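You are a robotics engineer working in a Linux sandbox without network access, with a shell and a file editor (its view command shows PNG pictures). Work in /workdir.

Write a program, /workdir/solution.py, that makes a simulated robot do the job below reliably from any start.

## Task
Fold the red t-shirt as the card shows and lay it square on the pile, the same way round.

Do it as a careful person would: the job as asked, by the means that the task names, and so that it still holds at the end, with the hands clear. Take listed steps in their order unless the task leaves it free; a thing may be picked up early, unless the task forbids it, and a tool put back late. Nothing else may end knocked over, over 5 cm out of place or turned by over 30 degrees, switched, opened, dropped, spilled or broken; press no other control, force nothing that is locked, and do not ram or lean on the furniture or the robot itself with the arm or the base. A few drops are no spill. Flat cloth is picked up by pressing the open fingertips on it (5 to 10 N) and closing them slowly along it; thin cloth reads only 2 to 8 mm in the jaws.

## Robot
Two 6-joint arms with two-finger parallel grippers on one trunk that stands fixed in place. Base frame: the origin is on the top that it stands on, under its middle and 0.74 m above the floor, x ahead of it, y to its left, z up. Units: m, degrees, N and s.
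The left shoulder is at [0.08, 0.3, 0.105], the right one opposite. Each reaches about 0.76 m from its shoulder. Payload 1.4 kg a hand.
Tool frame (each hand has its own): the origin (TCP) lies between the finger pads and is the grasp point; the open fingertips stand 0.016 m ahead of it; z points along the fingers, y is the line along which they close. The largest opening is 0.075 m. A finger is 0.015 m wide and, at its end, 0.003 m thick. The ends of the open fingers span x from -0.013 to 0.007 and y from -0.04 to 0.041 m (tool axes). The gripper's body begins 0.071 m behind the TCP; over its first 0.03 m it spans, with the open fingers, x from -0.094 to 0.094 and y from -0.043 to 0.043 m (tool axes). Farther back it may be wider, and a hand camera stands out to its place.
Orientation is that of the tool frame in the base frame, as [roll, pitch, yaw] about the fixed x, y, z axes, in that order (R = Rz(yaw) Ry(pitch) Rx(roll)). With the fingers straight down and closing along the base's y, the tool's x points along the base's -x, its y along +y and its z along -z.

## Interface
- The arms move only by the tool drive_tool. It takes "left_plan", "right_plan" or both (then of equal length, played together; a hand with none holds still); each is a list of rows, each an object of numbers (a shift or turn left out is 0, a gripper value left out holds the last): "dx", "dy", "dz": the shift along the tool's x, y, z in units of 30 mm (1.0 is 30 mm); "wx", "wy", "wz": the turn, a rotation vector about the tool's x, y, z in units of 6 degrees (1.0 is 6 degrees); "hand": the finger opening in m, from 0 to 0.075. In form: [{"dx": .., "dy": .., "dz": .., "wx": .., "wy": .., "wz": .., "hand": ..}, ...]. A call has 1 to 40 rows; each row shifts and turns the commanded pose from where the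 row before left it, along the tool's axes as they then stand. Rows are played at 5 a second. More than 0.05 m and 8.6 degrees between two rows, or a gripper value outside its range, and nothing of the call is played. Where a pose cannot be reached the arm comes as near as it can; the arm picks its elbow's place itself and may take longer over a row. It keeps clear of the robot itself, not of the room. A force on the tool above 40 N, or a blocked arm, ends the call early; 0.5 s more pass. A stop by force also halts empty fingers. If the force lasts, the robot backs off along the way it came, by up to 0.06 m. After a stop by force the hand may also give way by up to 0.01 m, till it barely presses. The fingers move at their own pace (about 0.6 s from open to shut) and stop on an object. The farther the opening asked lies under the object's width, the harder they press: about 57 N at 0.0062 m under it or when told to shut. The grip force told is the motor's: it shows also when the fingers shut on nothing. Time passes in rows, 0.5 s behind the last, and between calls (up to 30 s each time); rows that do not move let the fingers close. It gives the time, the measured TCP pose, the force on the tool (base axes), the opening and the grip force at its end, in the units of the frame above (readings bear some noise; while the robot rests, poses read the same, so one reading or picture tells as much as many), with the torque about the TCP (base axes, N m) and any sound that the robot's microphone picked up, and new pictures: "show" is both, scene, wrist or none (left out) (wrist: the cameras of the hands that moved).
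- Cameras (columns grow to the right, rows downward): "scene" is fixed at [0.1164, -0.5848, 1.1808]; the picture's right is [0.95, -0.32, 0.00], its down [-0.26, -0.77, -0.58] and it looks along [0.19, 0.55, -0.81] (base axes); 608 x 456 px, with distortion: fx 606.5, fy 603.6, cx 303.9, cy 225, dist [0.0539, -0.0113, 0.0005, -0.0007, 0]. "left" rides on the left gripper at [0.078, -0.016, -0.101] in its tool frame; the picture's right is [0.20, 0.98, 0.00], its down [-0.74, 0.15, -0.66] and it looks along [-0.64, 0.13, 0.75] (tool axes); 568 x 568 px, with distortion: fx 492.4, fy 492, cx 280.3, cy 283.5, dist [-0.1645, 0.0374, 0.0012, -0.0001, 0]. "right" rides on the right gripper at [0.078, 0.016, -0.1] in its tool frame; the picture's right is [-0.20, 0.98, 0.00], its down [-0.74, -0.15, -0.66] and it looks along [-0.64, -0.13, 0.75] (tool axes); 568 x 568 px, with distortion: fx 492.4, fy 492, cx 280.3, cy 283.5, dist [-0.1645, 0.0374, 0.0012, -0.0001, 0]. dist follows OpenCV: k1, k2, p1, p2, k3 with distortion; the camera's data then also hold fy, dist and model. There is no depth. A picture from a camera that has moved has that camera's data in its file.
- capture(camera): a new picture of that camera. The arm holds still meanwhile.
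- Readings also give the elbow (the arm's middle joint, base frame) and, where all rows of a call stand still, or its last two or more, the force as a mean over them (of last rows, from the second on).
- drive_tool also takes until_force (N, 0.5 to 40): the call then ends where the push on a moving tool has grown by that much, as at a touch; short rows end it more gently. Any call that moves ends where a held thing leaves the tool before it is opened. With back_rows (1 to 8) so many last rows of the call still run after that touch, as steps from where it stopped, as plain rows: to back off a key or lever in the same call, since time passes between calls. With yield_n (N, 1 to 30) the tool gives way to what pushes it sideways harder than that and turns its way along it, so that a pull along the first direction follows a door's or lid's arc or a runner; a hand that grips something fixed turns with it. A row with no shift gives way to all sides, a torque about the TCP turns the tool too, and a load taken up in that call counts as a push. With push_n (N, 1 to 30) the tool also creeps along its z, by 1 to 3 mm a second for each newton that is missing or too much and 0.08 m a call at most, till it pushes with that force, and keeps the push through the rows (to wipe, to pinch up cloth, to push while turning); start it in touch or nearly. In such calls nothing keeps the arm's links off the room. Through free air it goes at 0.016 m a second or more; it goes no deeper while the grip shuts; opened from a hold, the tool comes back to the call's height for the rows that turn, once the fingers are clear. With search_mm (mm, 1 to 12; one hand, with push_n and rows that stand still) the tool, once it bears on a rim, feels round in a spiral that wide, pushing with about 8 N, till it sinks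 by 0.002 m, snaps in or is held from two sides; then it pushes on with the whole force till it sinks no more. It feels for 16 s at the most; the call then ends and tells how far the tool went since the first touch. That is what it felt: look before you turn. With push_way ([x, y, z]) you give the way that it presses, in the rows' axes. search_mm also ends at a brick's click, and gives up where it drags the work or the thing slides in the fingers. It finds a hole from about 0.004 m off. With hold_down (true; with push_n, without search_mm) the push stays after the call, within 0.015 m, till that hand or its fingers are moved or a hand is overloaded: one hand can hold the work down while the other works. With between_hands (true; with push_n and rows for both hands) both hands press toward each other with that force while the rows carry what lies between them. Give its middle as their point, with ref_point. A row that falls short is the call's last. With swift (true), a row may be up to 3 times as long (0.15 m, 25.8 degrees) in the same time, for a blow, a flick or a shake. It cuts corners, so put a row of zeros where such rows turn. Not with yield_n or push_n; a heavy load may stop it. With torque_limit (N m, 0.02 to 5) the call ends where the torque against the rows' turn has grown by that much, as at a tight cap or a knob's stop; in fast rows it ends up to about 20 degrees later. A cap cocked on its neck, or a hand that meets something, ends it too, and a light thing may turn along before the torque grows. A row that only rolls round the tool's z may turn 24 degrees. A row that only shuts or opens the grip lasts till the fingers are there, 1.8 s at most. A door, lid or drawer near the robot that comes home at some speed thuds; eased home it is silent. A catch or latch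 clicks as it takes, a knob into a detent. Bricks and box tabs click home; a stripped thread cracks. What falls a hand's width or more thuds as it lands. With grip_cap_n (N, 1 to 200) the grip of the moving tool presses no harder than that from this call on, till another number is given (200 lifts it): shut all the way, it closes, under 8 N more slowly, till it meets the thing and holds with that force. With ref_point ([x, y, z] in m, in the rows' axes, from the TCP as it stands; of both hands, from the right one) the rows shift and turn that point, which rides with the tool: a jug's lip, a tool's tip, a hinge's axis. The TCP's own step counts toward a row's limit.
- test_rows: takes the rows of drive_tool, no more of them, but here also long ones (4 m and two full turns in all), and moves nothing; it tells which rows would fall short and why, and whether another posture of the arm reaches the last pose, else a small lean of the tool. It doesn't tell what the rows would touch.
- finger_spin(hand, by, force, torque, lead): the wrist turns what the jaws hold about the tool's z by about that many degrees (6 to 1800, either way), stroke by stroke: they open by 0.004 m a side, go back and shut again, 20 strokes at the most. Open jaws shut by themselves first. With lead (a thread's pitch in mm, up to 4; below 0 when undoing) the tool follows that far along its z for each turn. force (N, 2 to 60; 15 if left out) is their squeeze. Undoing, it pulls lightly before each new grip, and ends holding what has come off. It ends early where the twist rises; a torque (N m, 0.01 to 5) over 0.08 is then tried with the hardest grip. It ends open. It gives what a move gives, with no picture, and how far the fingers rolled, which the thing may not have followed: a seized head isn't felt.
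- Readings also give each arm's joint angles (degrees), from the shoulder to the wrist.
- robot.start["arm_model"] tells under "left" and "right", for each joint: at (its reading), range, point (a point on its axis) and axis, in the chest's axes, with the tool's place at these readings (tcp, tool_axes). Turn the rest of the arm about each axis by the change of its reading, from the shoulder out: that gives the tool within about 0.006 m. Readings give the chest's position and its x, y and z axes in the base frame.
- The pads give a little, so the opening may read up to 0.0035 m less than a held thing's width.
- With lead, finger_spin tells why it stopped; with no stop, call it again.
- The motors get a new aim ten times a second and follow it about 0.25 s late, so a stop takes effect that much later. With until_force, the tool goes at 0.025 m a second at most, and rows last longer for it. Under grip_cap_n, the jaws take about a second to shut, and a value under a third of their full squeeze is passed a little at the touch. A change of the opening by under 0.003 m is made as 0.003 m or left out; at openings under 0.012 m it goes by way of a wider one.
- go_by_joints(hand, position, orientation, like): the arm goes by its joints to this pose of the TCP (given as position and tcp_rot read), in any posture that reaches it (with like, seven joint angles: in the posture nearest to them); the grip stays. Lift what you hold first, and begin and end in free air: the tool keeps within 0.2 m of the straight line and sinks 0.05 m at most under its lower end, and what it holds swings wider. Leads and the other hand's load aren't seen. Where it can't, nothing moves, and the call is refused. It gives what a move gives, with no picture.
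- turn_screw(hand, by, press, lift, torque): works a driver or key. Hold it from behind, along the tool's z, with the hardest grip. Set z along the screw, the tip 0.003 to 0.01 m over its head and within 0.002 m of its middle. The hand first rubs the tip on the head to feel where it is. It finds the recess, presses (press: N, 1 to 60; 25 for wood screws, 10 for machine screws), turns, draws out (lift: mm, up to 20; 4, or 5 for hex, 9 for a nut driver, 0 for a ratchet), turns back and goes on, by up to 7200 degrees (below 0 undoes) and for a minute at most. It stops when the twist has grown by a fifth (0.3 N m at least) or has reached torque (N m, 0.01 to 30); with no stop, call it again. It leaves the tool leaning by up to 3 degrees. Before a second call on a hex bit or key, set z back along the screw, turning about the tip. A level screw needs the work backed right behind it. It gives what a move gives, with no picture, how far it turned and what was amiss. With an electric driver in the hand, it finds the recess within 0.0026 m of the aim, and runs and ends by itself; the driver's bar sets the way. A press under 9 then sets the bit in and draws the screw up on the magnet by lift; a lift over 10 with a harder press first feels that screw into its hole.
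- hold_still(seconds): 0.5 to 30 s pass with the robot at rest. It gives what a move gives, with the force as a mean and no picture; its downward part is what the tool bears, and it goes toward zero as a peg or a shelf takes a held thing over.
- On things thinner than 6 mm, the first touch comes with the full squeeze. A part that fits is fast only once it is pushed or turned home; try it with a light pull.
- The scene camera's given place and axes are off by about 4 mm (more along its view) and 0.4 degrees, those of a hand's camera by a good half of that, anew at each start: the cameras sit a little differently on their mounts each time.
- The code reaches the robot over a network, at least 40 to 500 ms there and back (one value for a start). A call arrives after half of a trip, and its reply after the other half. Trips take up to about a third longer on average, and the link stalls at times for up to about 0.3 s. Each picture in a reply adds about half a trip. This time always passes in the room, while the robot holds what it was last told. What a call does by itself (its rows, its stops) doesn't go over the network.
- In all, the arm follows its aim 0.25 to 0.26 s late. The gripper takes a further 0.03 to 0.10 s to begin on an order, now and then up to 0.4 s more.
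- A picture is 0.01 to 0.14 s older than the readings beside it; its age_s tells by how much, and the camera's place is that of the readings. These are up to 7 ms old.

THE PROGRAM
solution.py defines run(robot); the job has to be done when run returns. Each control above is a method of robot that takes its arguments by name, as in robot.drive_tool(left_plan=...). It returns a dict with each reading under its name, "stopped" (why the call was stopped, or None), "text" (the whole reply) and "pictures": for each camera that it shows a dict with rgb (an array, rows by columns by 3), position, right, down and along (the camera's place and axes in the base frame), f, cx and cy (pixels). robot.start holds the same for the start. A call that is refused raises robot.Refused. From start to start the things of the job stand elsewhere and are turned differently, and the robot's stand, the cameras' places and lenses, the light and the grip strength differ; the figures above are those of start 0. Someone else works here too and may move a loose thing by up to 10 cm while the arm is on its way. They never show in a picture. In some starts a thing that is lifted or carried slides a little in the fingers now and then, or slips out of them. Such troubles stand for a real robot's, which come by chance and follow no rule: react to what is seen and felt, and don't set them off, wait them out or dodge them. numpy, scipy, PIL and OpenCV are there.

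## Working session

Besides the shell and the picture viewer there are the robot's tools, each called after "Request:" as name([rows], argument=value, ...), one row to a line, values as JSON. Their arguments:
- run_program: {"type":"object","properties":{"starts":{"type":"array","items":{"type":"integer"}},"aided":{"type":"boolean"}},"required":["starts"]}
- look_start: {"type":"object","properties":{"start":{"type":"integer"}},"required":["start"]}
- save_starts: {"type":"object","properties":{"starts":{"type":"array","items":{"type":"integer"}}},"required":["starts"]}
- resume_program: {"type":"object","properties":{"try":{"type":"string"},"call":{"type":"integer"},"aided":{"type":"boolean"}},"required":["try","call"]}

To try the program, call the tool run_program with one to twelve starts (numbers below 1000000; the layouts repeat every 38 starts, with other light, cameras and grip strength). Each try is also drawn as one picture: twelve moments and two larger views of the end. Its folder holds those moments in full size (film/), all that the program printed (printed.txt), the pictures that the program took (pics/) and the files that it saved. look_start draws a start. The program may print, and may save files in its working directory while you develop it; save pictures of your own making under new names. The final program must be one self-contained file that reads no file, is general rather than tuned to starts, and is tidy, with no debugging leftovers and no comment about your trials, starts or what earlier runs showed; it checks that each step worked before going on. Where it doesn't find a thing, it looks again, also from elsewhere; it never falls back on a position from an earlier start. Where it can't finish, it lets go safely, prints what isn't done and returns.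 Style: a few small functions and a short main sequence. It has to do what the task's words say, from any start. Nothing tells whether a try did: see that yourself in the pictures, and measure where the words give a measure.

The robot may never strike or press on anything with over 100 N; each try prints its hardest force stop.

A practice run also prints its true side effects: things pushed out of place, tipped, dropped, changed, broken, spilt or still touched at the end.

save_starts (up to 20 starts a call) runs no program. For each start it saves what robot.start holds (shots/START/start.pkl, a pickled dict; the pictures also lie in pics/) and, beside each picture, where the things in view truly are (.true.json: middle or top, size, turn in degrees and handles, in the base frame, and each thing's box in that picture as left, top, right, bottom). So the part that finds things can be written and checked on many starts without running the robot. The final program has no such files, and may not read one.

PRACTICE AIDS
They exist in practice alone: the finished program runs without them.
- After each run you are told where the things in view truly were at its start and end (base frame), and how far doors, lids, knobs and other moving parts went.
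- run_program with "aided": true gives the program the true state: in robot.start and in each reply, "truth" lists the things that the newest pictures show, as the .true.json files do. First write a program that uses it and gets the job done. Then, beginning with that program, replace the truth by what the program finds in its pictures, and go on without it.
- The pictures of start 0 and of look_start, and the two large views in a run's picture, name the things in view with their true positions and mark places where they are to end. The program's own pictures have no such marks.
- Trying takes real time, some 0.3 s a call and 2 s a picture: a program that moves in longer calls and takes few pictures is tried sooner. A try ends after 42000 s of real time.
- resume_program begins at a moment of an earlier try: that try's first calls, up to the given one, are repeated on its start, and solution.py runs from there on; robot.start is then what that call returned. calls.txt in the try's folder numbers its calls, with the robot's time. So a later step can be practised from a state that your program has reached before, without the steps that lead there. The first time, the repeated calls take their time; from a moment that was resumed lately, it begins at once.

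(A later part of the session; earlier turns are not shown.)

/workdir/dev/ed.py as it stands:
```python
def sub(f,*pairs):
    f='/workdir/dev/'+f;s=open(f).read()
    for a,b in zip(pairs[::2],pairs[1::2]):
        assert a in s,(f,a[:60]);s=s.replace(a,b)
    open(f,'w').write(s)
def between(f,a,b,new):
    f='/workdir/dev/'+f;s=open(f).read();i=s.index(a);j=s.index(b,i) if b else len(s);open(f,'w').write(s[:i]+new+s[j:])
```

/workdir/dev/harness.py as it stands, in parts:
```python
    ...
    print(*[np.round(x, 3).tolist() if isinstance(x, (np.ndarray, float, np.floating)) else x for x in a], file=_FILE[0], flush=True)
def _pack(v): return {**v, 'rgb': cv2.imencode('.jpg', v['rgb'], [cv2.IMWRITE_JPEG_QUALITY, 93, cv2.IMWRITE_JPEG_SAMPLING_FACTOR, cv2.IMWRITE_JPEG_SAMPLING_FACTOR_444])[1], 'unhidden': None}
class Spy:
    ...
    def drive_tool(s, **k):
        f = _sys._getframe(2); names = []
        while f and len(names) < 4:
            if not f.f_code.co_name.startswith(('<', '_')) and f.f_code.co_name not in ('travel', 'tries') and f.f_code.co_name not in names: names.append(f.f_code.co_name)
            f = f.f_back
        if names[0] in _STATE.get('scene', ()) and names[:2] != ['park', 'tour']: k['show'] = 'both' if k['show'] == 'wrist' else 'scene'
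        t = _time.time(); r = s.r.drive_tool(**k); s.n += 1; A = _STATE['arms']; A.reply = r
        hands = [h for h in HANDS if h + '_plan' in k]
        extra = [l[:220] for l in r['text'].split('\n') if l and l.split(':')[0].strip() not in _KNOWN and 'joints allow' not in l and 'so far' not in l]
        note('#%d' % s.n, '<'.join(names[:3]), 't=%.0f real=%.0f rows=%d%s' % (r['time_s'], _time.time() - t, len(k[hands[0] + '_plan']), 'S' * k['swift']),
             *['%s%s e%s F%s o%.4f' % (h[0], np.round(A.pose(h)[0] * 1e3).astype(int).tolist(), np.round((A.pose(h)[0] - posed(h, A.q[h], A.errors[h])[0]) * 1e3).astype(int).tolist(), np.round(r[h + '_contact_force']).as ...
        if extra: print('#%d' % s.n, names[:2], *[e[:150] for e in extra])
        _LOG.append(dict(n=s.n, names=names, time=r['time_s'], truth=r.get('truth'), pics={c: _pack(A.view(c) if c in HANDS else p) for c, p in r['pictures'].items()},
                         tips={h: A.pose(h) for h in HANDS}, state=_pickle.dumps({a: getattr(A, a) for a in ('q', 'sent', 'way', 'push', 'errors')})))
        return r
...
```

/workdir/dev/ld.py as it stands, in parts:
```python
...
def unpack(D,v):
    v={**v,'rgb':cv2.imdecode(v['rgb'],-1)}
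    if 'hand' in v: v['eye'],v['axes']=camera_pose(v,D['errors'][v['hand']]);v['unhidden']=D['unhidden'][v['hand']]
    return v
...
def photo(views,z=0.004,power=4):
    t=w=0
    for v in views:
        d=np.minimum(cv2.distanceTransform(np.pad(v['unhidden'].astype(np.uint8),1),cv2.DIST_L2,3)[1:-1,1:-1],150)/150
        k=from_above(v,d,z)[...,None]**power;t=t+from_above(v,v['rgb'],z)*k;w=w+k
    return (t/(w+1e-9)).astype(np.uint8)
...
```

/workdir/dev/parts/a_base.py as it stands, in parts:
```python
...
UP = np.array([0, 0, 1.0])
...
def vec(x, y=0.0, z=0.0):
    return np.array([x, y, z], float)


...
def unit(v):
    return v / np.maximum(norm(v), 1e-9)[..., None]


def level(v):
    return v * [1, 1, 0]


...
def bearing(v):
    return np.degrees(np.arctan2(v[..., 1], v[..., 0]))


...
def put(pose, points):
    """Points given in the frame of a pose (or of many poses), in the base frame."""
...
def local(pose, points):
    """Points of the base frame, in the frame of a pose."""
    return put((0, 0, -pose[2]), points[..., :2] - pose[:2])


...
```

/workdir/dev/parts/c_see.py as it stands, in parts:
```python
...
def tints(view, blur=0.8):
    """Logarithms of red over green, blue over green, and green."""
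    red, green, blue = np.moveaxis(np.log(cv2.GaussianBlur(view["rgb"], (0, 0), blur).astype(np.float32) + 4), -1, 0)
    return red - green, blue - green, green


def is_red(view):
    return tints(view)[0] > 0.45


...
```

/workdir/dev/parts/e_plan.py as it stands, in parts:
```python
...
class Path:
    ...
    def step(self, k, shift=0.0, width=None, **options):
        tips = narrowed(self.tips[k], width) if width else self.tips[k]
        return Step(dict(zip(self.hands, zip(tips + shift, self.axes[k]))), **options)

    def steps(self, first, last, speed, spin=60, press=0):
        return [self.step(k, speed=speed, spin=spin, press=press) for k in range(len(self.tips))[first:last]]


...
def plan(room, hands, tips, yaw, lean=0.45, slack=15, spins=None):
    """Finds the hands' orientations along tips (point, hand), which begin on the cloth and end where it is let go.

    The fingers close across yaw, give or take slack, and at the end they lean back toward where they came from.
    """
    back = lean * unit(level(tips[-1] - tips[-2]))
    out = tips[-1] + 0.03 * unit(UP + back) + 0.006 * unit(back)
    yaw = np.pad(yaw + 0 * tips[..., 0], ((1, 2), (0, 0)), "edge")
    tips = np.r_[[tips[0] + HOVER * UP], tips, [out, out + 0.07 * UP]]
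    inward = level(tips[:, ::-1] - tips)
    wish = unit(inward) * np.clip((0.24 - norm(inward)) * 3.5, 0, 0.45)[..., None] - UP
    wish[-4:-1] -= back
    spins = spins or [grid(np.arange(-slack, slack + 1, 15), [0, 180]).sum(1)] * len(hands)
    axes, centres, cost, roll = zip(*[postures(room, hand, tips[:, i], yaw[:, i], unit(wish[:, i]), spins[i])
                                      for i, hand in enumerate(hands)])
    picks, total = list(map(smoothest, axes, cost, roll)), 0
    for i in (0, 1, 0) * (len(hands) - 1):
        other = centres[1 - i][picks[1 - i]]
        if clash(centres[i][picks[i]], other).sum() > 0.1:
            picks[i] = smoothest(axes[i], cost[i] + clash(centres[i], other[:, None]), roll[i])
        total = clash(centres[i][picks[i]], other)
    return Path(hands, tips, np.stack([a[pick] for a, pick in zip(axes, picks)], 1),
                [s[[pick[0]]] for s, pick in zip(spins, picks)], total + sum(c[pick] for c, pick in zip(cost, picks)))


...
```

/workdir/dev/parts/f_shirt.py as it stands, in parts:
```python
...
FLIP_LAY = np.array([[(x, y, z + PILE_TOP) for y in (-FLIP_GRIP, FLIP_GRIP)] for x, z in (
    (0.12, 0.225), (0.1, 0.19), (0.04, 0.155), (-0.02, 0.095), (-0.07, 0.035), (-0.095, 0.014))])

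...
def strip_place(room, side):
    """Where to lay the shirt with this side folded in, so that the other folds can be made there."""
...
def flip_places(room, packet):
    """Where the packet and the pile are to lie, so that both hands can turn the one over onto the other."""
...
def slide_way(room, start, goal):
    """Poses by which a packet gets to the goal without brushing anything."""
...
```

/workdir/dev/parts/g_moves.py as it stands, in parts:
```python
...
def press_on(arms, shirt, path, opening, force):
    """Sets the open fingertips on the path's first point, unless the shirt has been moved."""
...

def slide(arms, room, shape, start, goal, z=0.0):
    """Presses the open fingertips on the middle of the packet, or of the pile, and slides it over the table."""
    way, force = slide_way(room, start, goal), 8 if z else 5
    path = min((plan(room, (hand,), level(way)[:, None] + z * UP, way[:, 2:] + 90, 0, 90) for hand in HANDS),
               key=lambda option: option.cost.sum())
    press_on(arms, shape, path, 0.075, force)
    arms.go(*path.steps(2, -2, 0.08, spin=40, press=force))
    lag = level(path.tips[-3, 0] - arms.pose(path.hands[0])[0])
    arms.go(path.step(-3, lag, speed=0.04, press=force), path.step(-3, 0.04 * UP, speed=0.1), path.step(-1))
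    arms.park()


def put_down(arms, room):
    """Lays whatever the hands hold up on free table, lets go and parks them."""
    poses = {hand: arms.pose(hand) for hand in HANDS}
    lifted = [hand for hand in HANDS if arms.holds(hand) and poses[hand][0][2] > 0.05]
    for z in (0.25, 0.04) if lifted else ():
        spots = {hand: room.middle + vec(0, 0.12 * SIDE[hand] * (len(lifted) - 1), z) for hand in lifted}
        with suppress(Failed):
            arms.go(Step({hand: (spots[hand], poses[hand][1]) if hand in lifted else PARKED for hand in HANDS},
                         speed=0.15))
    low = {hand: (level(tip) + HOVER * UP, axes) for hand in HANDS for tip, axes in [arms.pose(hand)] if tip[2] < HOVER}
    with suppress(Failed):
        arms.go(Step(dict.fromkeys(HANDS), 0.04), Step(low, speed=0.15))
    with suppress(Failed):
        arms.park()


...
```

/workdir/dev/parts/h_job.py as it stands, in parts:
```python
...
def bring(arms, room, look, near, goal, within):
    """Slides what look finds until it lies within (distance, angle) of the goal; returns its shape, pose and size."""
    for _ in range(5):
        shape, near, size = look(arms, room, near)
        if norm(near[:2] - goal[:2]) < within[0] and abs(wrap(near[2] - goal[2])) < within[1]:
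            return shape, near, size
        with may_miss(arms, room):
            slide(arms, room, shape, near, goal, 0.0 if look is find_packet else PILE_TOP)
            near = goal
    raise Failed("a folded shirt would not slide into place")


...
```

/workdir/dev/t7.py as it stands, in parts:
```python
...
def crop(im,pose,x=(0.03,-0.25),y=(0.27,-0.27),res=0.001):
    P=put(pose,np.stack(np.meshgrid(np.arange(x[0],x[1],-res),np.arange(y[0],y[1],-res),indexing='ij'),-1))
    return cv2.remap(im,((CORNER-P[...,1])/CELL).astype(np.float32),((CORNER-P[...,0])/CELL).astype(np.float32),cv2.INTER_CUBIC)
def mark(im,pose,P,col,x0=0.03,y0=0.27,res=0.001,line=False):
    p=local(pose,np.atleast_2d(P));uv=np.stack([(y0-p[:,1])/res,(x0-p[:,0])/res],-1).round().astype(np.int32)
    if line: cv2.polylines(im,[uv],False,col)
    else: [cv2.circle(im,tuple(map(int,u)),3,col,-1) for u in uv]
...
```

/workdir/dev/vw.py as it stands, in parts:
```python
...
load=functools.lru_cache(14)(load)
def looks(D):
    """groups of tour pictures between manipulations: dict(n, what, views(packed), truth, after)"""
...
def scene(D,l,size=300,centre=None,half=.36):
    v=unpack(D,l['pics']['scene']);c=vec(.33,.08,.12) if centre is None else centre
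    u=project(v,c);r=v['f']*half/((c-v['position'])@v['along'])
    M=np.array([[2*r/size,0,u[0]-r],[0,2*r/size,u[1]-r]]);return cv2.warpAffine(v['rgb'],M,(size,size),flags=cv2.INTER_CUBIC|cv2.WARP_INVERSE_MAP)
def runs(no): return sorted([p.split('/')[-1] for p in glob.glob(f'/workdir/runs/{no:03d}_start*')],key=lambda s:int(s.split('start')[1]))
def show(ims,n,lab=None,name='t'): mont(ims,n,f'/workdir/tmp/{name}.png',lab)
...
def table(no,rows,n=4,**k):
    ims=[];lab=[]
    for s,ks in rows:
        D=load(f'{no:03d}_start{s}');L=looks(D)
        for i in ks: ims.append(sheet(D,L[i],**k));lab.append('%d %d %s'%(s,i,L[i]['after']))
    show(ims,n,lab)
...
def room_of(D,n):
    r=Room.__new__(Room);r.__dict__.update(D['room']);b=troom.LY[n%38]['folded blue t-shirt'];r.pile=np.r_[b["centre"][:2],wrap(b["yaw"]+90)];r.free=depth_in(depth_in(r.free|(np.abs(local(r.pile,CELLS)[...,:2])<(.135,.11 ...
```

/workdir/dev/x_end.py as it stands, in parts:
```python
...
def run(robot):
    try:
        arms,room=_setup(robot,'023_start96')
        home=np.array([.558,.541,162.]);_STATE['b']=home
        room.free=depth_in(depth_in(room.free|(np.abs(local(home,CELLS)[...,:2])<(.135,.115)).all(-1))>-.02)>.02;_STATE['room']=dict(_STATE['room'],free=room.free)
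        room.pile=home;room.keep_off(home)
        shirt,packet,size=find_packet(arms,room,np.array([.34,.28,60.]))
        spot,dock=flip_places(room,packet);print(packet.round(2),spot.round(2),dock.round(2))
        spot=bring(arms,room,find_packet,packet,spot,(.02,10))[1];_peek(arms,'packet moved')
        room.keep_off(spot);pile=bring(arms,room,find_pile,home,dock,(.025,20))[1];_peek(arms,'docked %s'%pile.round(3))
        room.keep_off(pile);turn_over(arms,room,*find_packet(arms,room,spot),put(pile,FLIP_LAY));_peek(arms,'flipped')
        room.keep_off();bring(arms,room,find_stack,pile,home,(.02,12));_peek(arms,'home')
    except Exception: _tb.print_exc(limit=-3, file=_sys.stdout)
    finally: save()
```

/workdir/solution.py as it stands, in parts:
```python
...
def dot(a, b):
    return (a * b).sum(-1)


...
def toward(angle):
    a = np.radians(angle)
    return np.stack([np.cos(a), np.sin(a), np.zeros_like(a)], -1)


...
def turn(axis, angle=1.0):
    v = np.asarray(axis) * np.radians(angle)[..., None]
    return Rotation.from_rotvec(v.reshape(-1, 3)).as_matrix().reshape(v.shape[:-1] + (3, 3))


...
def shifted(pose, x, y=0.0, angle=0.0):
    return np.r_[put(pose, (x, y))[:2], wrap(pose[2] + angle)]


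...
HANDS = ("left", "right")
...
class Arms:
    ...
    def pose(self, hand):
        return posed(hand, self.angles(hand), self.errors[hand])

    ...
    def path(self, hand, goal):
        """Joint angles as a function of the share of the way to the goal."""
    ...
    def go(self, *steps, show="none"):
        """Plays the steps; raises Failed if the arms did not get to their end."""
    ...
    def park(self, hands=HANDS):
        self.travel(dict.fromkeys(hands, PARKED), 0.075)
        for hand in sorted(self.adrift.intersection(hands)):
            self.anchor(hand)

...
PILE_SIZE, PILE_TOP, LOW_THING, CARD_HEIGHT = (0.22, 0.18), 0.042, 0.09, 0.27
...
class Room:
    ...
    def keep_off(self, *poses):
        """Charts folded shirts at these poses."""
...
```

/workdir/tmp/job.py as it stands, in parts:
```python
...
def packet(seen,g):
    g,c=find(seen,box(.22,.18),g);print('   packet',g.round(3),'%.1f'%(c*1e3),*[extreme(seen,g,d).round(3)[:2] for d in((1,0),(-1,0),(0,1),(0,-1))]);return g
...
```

View /workdir/tmp/t.png

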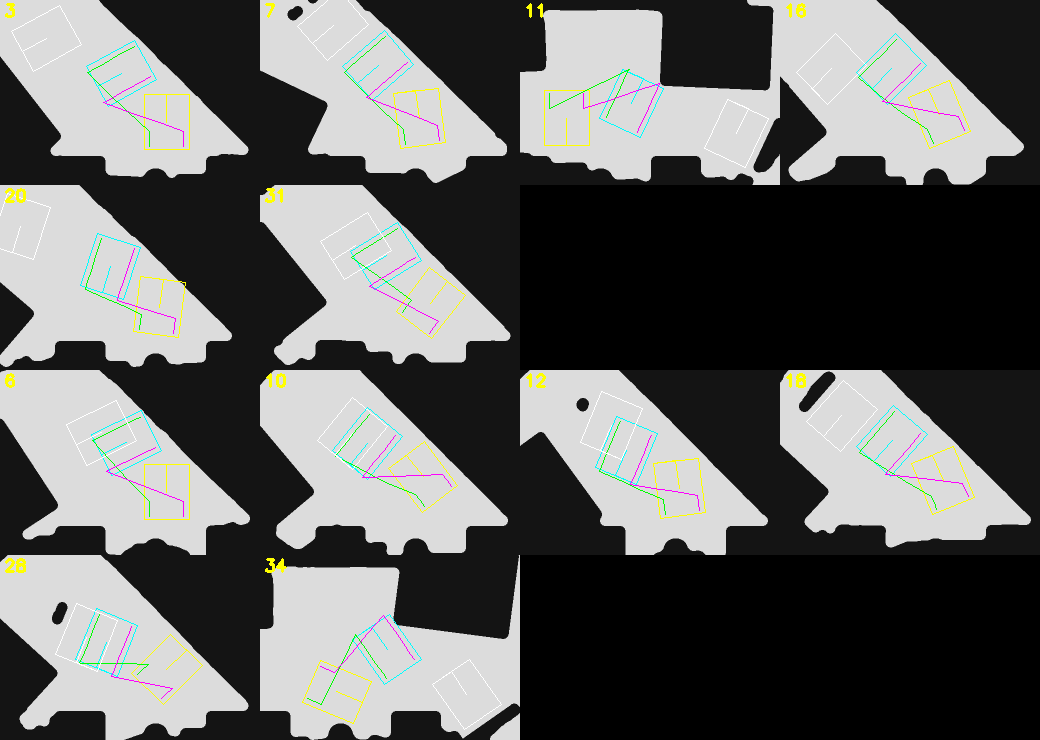

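```bash
cd /workdir/dev; python - <<'E'
from ed import *
sub('harness.py',"not in ('travel', 'tries')","not in ('travel', 'tries', 'go', 'play')")
import pickle
f='/workdir/runs/028_start96/log.pkl';D=pickle.load(open(f,'rb'))
for l in D['log']: l['names']=[n for n in l['names'] if n!='go']
pickle.dump(D,open('/workdir/tmp/l28.pkl','wb'))
E
mkdir -p ../runs/928_start96; cp ../tmp/l28.pkl ../runs/928_start96/log.pkl
cat > t14.py <<'E'
from vw import *
def stack(D,L,half=.16,res=.0009):
    V=[unpack(D,v) for v in L['views']];t=L['truth'];c=np.array(t['centre']);K=np.array(t['own_corners']+[t['neck']]);g=np.r_[c[:2],bearing(K[4]-c)]
    im=crop(photo(V,.012+(.042 if c[2]>.04 else 0)),g,(half,-half),(half*.85,-half*.85),res);m=lambda P,c,**k:mark(im,g,P,c,half,half*.85,res,**k)
    m(K[:2],(0,255,0));m(K[2:4],(0,0,255));m(K[4],(255,0,255));C=np.array(t['corners']);m(np.r_[C,C[:1]],(255,255,255),line=True);return im
if __name__=='__main__':
    D=load(sys.argv[1]);L=[l for l in looks(D) if l['truth']];ims=[stack(D,l) for l in L[-3:]]
    ims+=[cv2.resize(unpack(D,v)['rgb'],ims[0].shape[1::-1],interpolation=cv2.INTER_AREA) for v in L[-2]['views'][:3]];show(ims,3)
E
python t14.py 928_start96
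```

```text
(no output)
```

View /workdir/tmp/t.png

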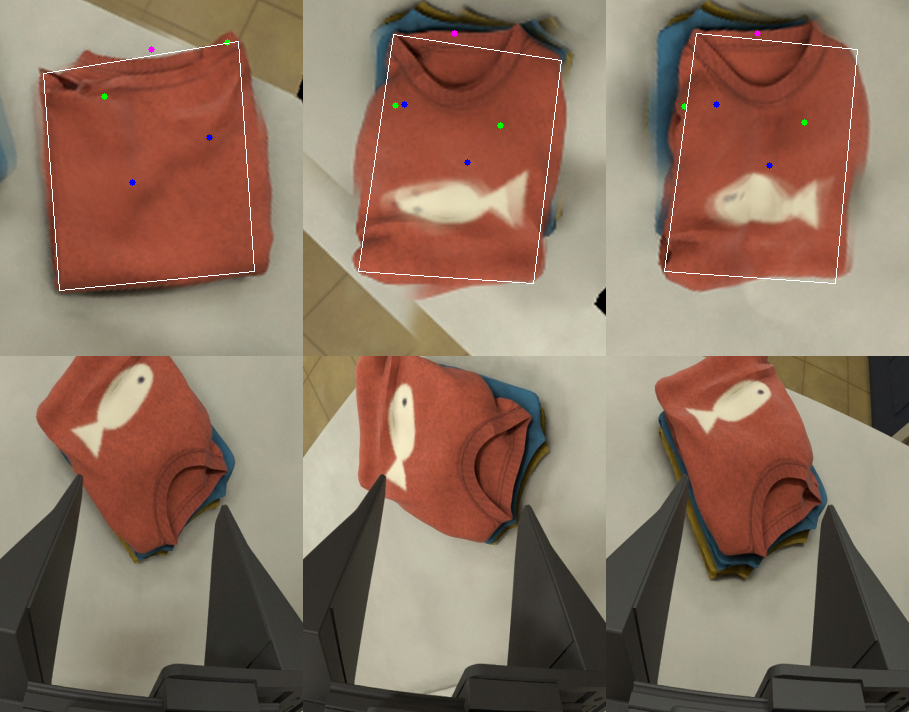

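```bash
cd /workdir/dev; cat > t15.py <<'E'
from vw import *
def tell(t):
    C=np.array(t['corners']);K=np.array(t['own_corners']+[t['neck']]);c=C.mean(0);e=[C[1]-C[0]+C[2]-C[3],C[2]-C[1]+C[3]-C[0]];d=K[4]-c
    a=max([s*unit(level(x)) for x in e for s in(1,-1)],key=lambda u:u@d);g=np.r_[c[:2],bearing(a)];L=local(g,C);z0=.042*(t['centre'][2]>.04)
    return 'size %d x %d top %d mean %d own %s'%(2e3*np.abs(L[:,0]).mean(),2e3*np.abs(L[:,1]).mean(),1e3*(t['top_z']-z0),1e3*(t['centre'][2]-z0),np.round(np.c_[local(g,K)[:,:2],K[:,2]-z0]*1e3).astype(int).tolist())
if __name__=='__main__':
  for r in sys.argv[1:]:
    for l in looks(load(r))[-7:]:
        if l['truth']: print(r,l['n'],l['after'],tell(l['truth']))
E
python t15.py 023_start96 023_start94 928_start96; grep "^#20[0-5]" ../runs/023_start96/notes.txt | cut -c1-190
```

```text
023_start96 178 hem size 200 x 177 top 39 mean 13 own [[107, -78, 9], [67, 36, 19], [24, -55, 5], [-10, 16, 26], [105, -11, 2]]
023_start96 187 slide size 201 x 176 top 38 mean 12 own [[108, -78, 9], [71, 35, 18], [25, -55, 5], [-11, 16, 23], [107, -10, 2]]
023_start96 207 turn_packet_over size 207 x 175 top 38 mean 13 own [[73, 94, 9], [59, -60, 2], [62, 35, 7], [-1, -16, 5], [121, 7, 2]]
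023_start96 216 slide size 208 x 174 top 41 mean 13 own [[75, 94, 10], [59, -60, 2], [63, 37, 7], [-2, -16, 5], [123, 7, 2]]
023_start96 225 slide size 208 x 175 top 41 mean 12 own [[75, 93, 10], [59, -61, 2], [63, 36, 7], [-1, -16, 5], [123, 6, 2]]
023_start96 234 slide size 208 x 175 top 41 mean 12 own [[74, 93, 10], [59, -60, 2], [63, 36, 7], [-2, -17, 5], [123, 7, 2]]
023_start96 243 slide size 208 x 174 top 41 mean 12 own [[75, 93, 10], [59, -60, 2], [63, 36, 7], [-2, -17, 5], [124, 6, 2]]
023_start94 205 second_side size 421 x 163 top 42 mean 8 own [[-218, -87, 19], [-197, 6, 8], [131, -61, 7], [93, 2, 27], [209, -24, 2]]
023_start94 220 hem size 196 x 174 top 47 mean 13 own [[91, -90, 38], [97, 28, 21], [32, -53, 6], [-9, 9, 23], [108, -14, 2]]
023_start94 229 slide size 195 x 178 top 44 mean 13 own [[97, -91, 19], [97, 35, 19], [34, -49, 6], [-9, 11, 21], [110, -8, 2]]
023_start94 245 turn_packet_over size 203 x 175 top 42 mean 17 own [[25, 109, 2], [72, -33, 2], [46, 47, 9], [-1, -5, 5], [113, 17, 2]]
023_start94 254 slide size 212 x 166 top 40 mean 15 own [[19, 117, 2], [67, -23, 2], [39, 55, 11], [-6, -2, 5], [106, 28, 2]]
023_start94 263 slide size 212 x 167 top 40 mean 15 own [[19, 117, 2], [67, -22, 2], [39, 55, 12], [-6, -2, 5], [107, 28, 2]]
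023_start94 281 draw_onto_pile size 190 x 178 top 54 mean 13 own [[42, 133, -32], [73, -43, 1], [48, 35, 8], [14, -17, 5], [119, 2, 0]]
928_start96 178 start size 200 x 177 top 39 mean 13 own [[107, -78, 9], [67, 36, 19], [24, -55, 5], [-10, 16, 26], [105, -11, 2]]
928_start96 191 slide size 201 x 176 top 38 mean 12 own [[108, -78, 10], [68, 35, 18], [24, -56, 6], [-11, 16, 24], [107, -10, 2]]
928_start96 205 slide size 201 x 176 top 38 mean 12 own [[108, -78, 10], [68, 35, 18], [24, -56, 6], [-11, 16, 24], [107, -10, 2]]
928_start96 223 slide size 208 x 155 top 47 mean 17 own [[43, 66, 1], [38, -30, 11], [45, 59, 31], [1, -5, 5], [114, 22, 1]]
928_start96 234 slide size 214 x 150 top 47 mean 16 own [[39, 76, 1], [37, -33, 5], [45, 48, 24], [-5, -6, 5], [112, 18, 1]]
#200 press_on<pinch<turn_packet_over t=496 real=17 rows=5 l[388, 189, 6] e[-3, 1, 5] F[0, 2, 17] o0.0500 r[347, 61, 6] e[3, 1, 5] F[1, -1, 16] o0.0496
#201 pinch<turn_packet_over<fold_and_stack t=502 real=157 rows=3 l[385, 184, 18] e[-5, -3, -3] F[-1, 0, -1] o0.0067 r[344, 63, 17] e[1, 3, -4] F[-3, -3, -2] o0.0070
#202 carry<turn_packet_over<fold_and_stack t=507 real=80 rows=19 l[499, 218, 224] e[-1, 0, -6] F[-5, -2, -4] o0.0065 r[500, 85, 223] e[0, 3, -7] F[-4, -2, -3] o0.0068
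#203 carry<turn_packet_over<fold_and_stack t=509 real=42 rows=7 l[399, 217, 153] e[-1, -1, -2] F[0, -2, -2] o0.0063 r[402, 85, 153] e[2, 2, -2] F[2, 2, 0] o0.0068
#204 carry<turn_packet_over<fold_and_stack t=512 real=56 rows=11 l[273, 217, 17] e[3, -1, 3] F[2, 0, 2] o0.0065 r[274, 87, 15] e[4, 5, 1] F[1, 1, 2] o0.0067
#205 let_go<turn_packet_over<fold_and_stack t=520 real=86 rows=6 l[241, 219, 101] e[-2, 1, -4] F[0, 1, -2] o0.0255 r[246, 83, 106] e[3, 1, 1] F[0, -1, -2] o0.0247
```

```bash
cd /workdir/dev; cat > t16.py <<'E'
from vw import *
def heights(V,g,z0,half=.14,res=.001):
    X,Y=np.meshgrid(np.arange(half,-half,-res),np.arange(half*.85,-half*.85,-res),indexing='ij');P=put(g,np.stack([X,Y,0*X],-1));Z=np.arange(-.004,.06,.002);S=[]
    I=[]
    for v in V:
        a=np.log(v['rgb'][...,0].astype(np.float32)+8);a=cv2.GaussianBlur(a,(0,0),.9)-cv2.GaussianBlur(a,(0,0),4);I.append(np.dstack([a/np.sqrt(cv2.GaussianBlur(a*a,(0,0),5)+1e-5),v['unhidden'],is_red(v)|(tints(v)[2]>5.2)]).astype(np.float32))
    def rect(v,im,z):
        u=cv2.projectPoints(((P+(z+z0)*UP-v['eye'])@v['axes']).reshape(-1,1,3)[::1],np.zeros(3),np.zeros(3),np.array([[v['f'],0,v['cx']],[0,v['fy'],v['cy']],[0,0,1]]),np.array(v['dist']))[0].reshape(X.shape+(2,)).astype(np.float32);return cv2.remap(im,u[...,0],u[...,1],1)
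    for z in Z:
        R=[rect(v,im,z) for v,im in zip(V,I)];t=w=0
        for i in range(len(R)):
            for j in range(i): k=R[i][...,1]*R[j][...,1];t=t+R[i][...,0]*R[j][...,0]*k;w=w+k
        S.append(cv2.GaussianBlur(t,(0,0),5)/(cv2.GaussianBlur(w,(0,0),5)+.3))
    S=np.array(S);return Z[S.argmax(0)],S.max(0)
def hmap(D,L):
    t=L['truth'];c=np.array(t['centre']);g=np.r_[c[:2],bearing(np.array(t['neck'])-c)];H,Q=heights([unpack(D,v) for v in L['views']],g,.042*(c[2]>.04))
    im=cv2.applyColorMap(np.clip(H/.05*255,0,255).astype(np.uint8),cv2.COLORMAP_JET)[...,::-1].copy();im[Q<.15]=0;m=H[60:220,60:180];print(L['n'],np.round(np.percentile(m,[10,50,90,98])*1e3),Q[60:220,60:180].mean().round(2));return im
if __name__=='__main__':
    ims=[]
    for a in sys.argv[1:]:
        r,n=a.split(':');D=load(r);ims.append(hmap(D,[l for l in looks(D) if l['n']==int(n)][0]))
    show(ims,4)
E
time python t16.py 023_start96:187 023_start96:207 928_start96:223 928_start96:234
```

```text
187 [16. 22. 30. 32.] 0.54
207 [14. 22. 26. 30.] 0.49
223 [18. 32. 38. 48.] 0.29
234 [12. 24. 32. 36.] 0.41
real	0m13.075s
user	0m9.056s
sys	0m4.190s
```

View /workdir/tmp/t.png

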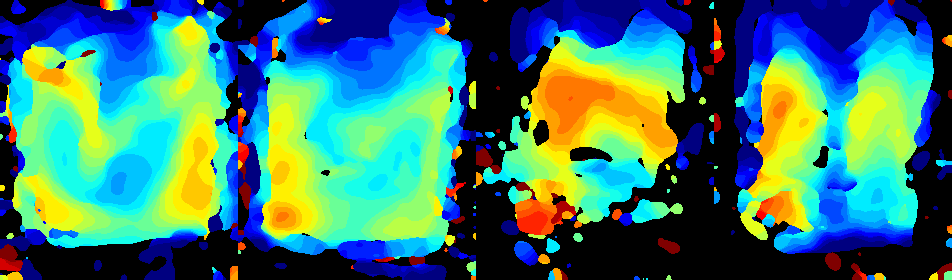

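```bash
cd /workdir/dev; python - <<'E'
from ed import *
f='parts/f_shirt.py'
sub(f,'(0.12, 0.225), (0.1, 0.19), (0.04, 0.155), (-0.02, 0.095), (-0.07, 0.035), (-0.095, 0.014)','(0.15, 0.225), (0.125, 0.19), (0.09, 0.155), (0.03, 0.095), (-0.035, 0.035), (-0.08, 0.016)')
open('parts/f_shirt.py','a').write('''def plan_slide(room, way, z):
    """A path of the open fingertips on the middle of a folded shirt."""
    return min((plan(room, (hand,), level(way)[:, None] + z * UP, way[:, 2:] + 90, 0, 90) for hand in HANDS),
               key=lambda option: option.cost.sum())


def plan_push(room, way):
    """A path of the open fingertips against the side of the pile, right behind its middle."""
    course = bearing(dot(turn(UP, -way[1:, 2]), level(np.diff(way, axis=0))[:, None]).sum(0))
    face = 90 * np.round(course / 90)
    depth, breadth = np.abs(toward(np.array([face, face + 90]))[:, :2]) @ PILE_SIZE / 2
    aside = np.clip(depth * np.tan(np.radians(course - face)), 0.05 - breadth, breadth - 0.05)
    tips = put(way + (0, 0, face), (-depth - 0.01, -aside, 0.014))
    tips[0] -= 0.03 * toward(way[0, 2] + face)
    return min((plan(room, (hand,), tips[:, None], way[:, 2:] + face, -0.8, 0) for hand in HANDS),
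               key=lambda option: option.cost.sum())


''')
e='parts/e_plan.py'
sub(e,'''    wish[-4:-1] -= back
''','''    wish[-4 if lean > 0 else 0:-1] -= back
''','''    The fingers close across yaw, give or take slack, and at the end they lean back toward where they came from.
''','''    The fingers close across yaw, give or take slack. At the end they point back by lean toward where they came
    from; with a lean below zero they point ahead all the way.
''')
g='parts/g_moves.py'
between(g,'def slide(','def put_down','''def slide(arms, room, shape, path, force):
    """Takes the open fingertips along a path that slides a folded shirt, or the pile, over the table."""
    press_on(arms, shape, path, 0.075, force)
    arms.go(*path.steps(2, -2, 0.08, spin=40, press=force))
    lag = level(path.tips[-3, 0] - arms.pose(path.hands[0])[0])
    arms.go(path.step(-3, lag, speed=0.04, press=force), path.step(-2, speed=0.1), path.step(-1))
    arms.park()


''')
h='parts/h_job.py'
sub(h,'''            slide(arms, room, shape, near, goal, 0.0 if look is find_packet else PILE_TOP)
''','''            way = slide_way(room, near, goal)
            if look is find_stack:
                slide(arms, room, shape, plan_push(room, way), 0)
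            else:
                slide(arms, room, shape, plan_slide(room, way, PILE_TOP * (look is find_pile)), 5)
''')
sub('x_end.py',"spot,dock=flip_places(room,packet);print(packet.round(2),spot.round(2),dock.round(2))","spot,dock=np.array([.25,0,-15.]),np.array([.38,.2,162.])")
E
cat > t17.py <<'E'
from vw import *
for run_ in runs(23):
    n=int(run_.split('start')[1]);D=load(run_);room=room_of(D,n);c,g=min((strip_place(room,s) for s in (1,-1)),key=lambda o:o[0]);packet=shifted(g,-.11)
    a,b=flip_places(room,packet);home=room.pile;room.keep_off(a);p=plan_slide(room,slide_way(room,home,b),PILE_TOP);room.keep_off();q=plan_push(room,slide_way(room,b,home));d=unit(level(home-b))
    print(n%38,p.hands[0],np.round(p.cost).astype(int),q.hands[0],np.round(q.cost).astype(int),np.round(np.degrees(np.arcsin(q.axes[1:-2,0,:,2]@d))).astype(int))
E
python t17.py | sed 's/  */ /g'; cat parts/*.py harness.py x_log.py x_end.py > ../solution.py
```

```text
3 left [0 1 0 0 0 0 0 0 0 0 0 0] left [0 1 0 1 0 0 1 0 0 0 0 0] [27 22 11 25 27 16 17 22 23]
6 left [0 0 0 0 0 0 0 0 0 0 0 0] right [0 0 0 0 0 0 0 0 0 0 0 0] [33 26 26 26 26 25 25 25 25]
7 left [0 2 1 0 1 1 0 0 0 0 0 0] left [0 0 0 0 1 0 0 1 0 0 0 0] [38 39 39 29 29 29 29 34 34]
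10 left [0 0 0 0 0 0 0 0 0 0 0 0] right [0 0 0 0 0 0 0 0 0 0 0 0] [34 29 29 29 29 29 30 30 37]
11 right [0 0 0 0 0 0 0 0 0 0 0 0] right [0 2 1 1 1 0 0 0 0 0 0 0] [ 5 0 0 20 33 28 36 23 24]
12 left [0 0 0 0 0 0 0 0 0 0 0 0] left [0 3 1 1 1 1 1 1 1 1 0 0] [-2 6 6 7 7 0 0 0 0]
16 left [0 0 0 0 0 0 0 0 0 0 0 0] left [0 5 3 2 2 2 1 1 1 1 0 0] [-14 -3 -3 -2 -2 0 0 0 0]
18 left [0 0 0 0 0 0 0 0 0 0 0 0] left [0 0 0 0 0 0 1 0 0 1 0 0] [37 36 37 25 39 28 29 29 33]
20 left [0 2 1 0 1 0 0 0 0 0 0 0] left [0 2 1 0 1 0 0 0 0 0 0 0] [11 12 24 37 36 39 39 29 28]
28 left [0 0 0 0 0 0 0 0 0 0 0 0] right [0 0 0 0 0 0 0 1 1 1 0 0] [34 38 38 38 39 39 39 39 39]
31 left [0 0 0 0 0 0 0 0 0 0 0 0] right [0 0 0 0 0 0 0 0 0 0 0 0] [33 31 31 31 31 31 31 31 31]
34 right [0 0 0 0 0 0 0 0 0 0 0 0] right [0 3 1 1 1 1 1 0 1 0 0 0] [-3 0 6 0 0 19 17 26 35]
```

Request:
resume_program(try="023_start96", call=177, aided=true)

```text
start 96: the program ran to its end; ended at 698 s after 96 calls; force stops 0; side effects: none; picture: runs/029_start96/film.png
truly, at the start (base frame, m): red t-shirt middle [0.283, 0.213, 0.028], its own corners (two of the hem, then the upper outer ends) [[0.323, 0.161, 0.002], [0.353, 0.248, 0.002], [0.345, 0.288, 0.001], [0.269, 0.121, 0.001]], the middle of its top edge [0.216, 0.29, 0.002], 20% lying open; folded blue t-shirt middle [0.558, 0.541, 0.031], turned 72.0 degrees; folded yellow t-shirt middle [0.553, 0.554, 0.01], turned 70.0 degrees; folding card middle [0.28, 0.715, 0.133], turned 49.0 degrees
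truly, at the end (base frame, m): red t-shirt middle [0.58, 0.521, 0.059], its own corners (two of the hem, then the upper outer ends) [[0.51, 0.453, 0.053], [0.534, 0.572, 0.056], [0.507, 0.499, 0.062], [0.572, 0.539, 0.047]], the middle of its top edge [0.463, 0.562, 0.043], 27% lying open; folding card middle [0.28, 0.715, 0.133], turned 49.0 degrees; folded yellow t-shirt middle [0.546, 0.523, 0.01], turned 65.0 degrees; folded blue t-shirt middle [0.564, 0.525, 0.031], turned 63.0 degrees
resumed at 177 ['park', 'let_go', 'fold_over', 'fold_hem'] 437.7 437.7
packet moved pile [558, 541, 162] red [[217, 697], [9, 684], [37, 508], [233, 523]] top 0.039 z 0.012 own [[11, 673, 10], [59, 564, 18], [96, 658, 6], [136, 588, 24], [16, 607, 2]]
docked [  0.382   0.224 179.279] pile [384, 221, -180] red [[248, 276], [46, 328], [18, 152], [209, 105]] top 0.039 z 0.012 own [[45, 317, 10], [56, 198, 18], [121, 276, 6], [137, 197, 24], [29, 252, 2]]
flipped pile [390, 221, -180] red [[108, 69], [-108, 73], [-89, -89], [106, -81]] top 0.089 z 0.059 own [[18, 94, 52], [49, -23, 57], [42, 55, 63], [1, -11, 47], [108, 19, 43]]
home pile [564, 525, 153] red [[105, 66], [-111, 67], [-90, -95], [107, -86]] top 0.088 z 0.059 own [[15, 89, 53], [48, -28, 56], [39, 49, 62], [-1, -16, 47], [107, 13, 43]]
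```

```bash
cd /workdir/dev; cut -c1-170 ../runs/029_start96/notes.txt | grep -v "tour<\|fit<\|park<\|strayed" | sed 's/real=[0-9]* //' | tail -36; cat > t14.py <<'E'
from vw import *
from t15 import tell
from t16 import hmap
def stack(D,L,half=.14,res=.001):
    V=[unpack(D,v) for v in L['views']];t=L['truth'];c=np.array(t['centre']);K=np.array(t['own_corners']+[t['neck']]);g=np.r_[c[:2],bearing(K[4]-c)]
    im=crop(photo(V,.018+(.042 if c[2]>.04 else 0)),g,(half,-half),(half*.85,-half*.85),res);m=lambda P,c,**k:mark(im,g,P,c,half,half*.85,res,**k)
    m(K[:2],(0,255,0));m(K[2:4],(0,0,255));m(K[4],(255,0,255));return im
if __name__=='__main__':
    D=load(sys.argv[1]);S=[l for l in D['log'] if 'scene' in l['pics'] and 'turn_over' in l['names']];L=[l for l in looks(D) if l['truth'] and l['n']>S[-1]['n']]
    c=np.mean([S[-2]['tips'][h][0] for h in HANDS],0)+vec(-.08,0,.0);print(tell(L[0]['truth']))
    ims=[scene(D,l,280,c,.2) for l in S[-4:]]+[cv2.resize(i,(238,280)) for i in (stack(D,L[0]),hmap(D,L[0]),stack(D,L[-1]),hmap(D,L[-1]))];ims=[np.pad(i,((0,0),(0,280-i.shape[1]),(0,0))) for i in ims];show(ims,4)
E
python t14.py 029_start96
```

```text
#203 slide<bring<run t=506 rows=6 l[380, 200, 142] e[0, -1, 0] F[4, -2, 1] o0.0750
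    pile_frame<find_pile [0.385, 0.232, -165.008]
    path slide [0, 0, 0, 0, 0, 0, 0, 0, 0, 0, 0, 0] spins [0] cpu 4 rss 271
#209 press_on<slide<bring t=524 rows=6S l[389, 232, 127] e[4, -1, -5] F[-4, 1, -2] o0.0750
#210 press_on<slide<bring t=526 rows=5 l[384, 230, 37] e[-1, -2, -5] F[-1, -2, 9] o0.0750
#211 slide<bring<run t=529 rows=8 l[381, 207, 37] e[1, 7, -5] F[0, 1, 4] o0.0749
#212 slide<bring<run t=531 rows=5 l[381, 202, 140] e[1, 2, -2] F[0, 0, -2] o0.0750
    pile_frame<find_pile [0.382, 0.223, -165.539]
    path slide [0, 0, 0, 0, 0, 0, 0, 0, 0, 0, 0, 0] spins [0] cpu 6 rss 273
#220 press_on<slide<bring t=554 rows=6S l[384, 224, 126] e[2, 0, -6] F[-3, 2, -1] o0.0750
#221 press_on<slide<bring t=556 rows=5 l[381, 220, 37] e[-1, -3, -5] F[-1, 1, 4] o0.0750
#222 slide<bring<run t=558 rows=8 l[377, 203, 38] e[-3, 3, -4] F[1, 2, 5] o0.0750
#223 slide<bring<run t=560 rows=5 l[381, 200, 139] e[1, 0, -3] F[-3, 1, -4] o0.0750
    pile_frame<find_pile [0.382, 0.224, 179.279]
    packet_frame<find_packet [0.251, 0.003, -13.8] [0.204, 0.189]
    path pinch [0, 0, 0, 0, 0, 4, 13, 6, 0, 0, 2, 3, 3, 0] spins [195, 15] cpu 7 rss 276
#234 press_on<pinch<turn_over t=588 rows=8S l[180, 91, 86] e[1, 1, -5] F[-2, 0, 2] o0.0500 r[157, -43, 90] e[4, 0, -1] F[0, -1, 1] o0.0496
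#235 press_on<pinch<turn_over t=590 rows=5 l[192, 77, 6] e[13, -14, 5] F[-2, 3, 16] o0.0500 r[159, -42, 7] e[6, 1, 6] F[-2, -2, 16] o0.0494
#236 pinch<turn_over<run t=596 rows=3 l[187, 85, 21] e[8, -5, 0] F[0, 0, -1] o0.0070 r[162, -38, 23] e[9, 5, 2] F[0, 0, -3] o0.0074
#237 carry<turn_over<run t=602 rows=23 l[232, 288, 266] e[-1, -6, -1] F[0, -1, -2] o0.0068 r[234, 165, 261] e[3, 7, -6] F[0, 0, -2] o0.0074
#238 carry<turn_over<run t=604 rows=6 l[295, 287, 192] e[2, -6, -5] F[1, -1, 2] o0.0068 r[294, 163, 192] e[3, 6, -5] F[0, 2, 2] o0.0074
#239 carry<turn_over<run t=608 rows=13 l[461, 282, 59] e[-2, -9, 1] F[-6, -2, 0] o0.0068 r[460, 164, 62] e[-1, 8, 4] F[1, 2, 2] o0.0074
#240 let_go<turn_over<run t=616 rows=6 l[490, 289, 146] e[0, -2, -3] F[-1, 0, -2] o0.0249 r[492, 156, 146] e[3, 1, -4] F[2, 1, 0] o0.0255
    packet_frame<find_packet [0.392, 0.221, -176.521] [0.225, 0.172]
    path slide [0, 1, 1, 0, 0, 1, 0, 0, 1, 1, 0, 0] spins [180] cpu 8 rss 276
#247 press_on<slide<bring t=632 rows=7S l[371, 88, 100] e[1, -1, -4] F[-3, 4, -2] o0.0747
#248 press_on<slide<bring t=634 rows=5S l[371, 91, 10] e[1, 2, -4] F[-2, 2, 1] o0.0747
#249 slide<bring<run t=640 rows=26 l[500, 455, 18] e[2, 0, 4] F[-7, 0, 2] o0.0747
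#250 slide<bring<run t=642 rows=5 l[490, 431, 103] e[1, -1, -4] F[-1, 0, -1] o0.0747
    packet_frame<find_packet [0.463, 0.553, -174.88] [0.223, 0.172]
    path slide [0, 3, 1, 1, 1, 1, 1, 1, 1, 1, 0, 0] spins [0] cpu 9 rss 276
#262 press_on<slide<bring t=672 rows=7 l[311, 539, 99] e[-2, 1, -5] F[-2, -3, -1] o0.0747
#263 press_on<slide<bring t=674 rows=5 l[312, 539, 18] e[-1, 1, 4] F[-1, 0, 5] o0.0747
#264 slide<bring<run t=677 rows=11S l[439, 577, 13] e[-4, 0, -1] F[-7, -3, -1] o0.0747
#265 slide<bring<run t=679 rows=5 l[421, 570, 100] e[1, 2, -7] F[0, 0, -3] o0.0747
    packet_frame<find_packet [0.567, 0.527, 159.04] [0.214, 0.17]
size 205 x 156 top 46 mean 16 own [[15, 101, 10], [45, -16, 15], [38, 62, 21], [-3, -4, 5], [104, 25, 1]]
243 [20. 30. 36. 38.] 0.5
267 [16. 26. 34. 38.] 0.35
```

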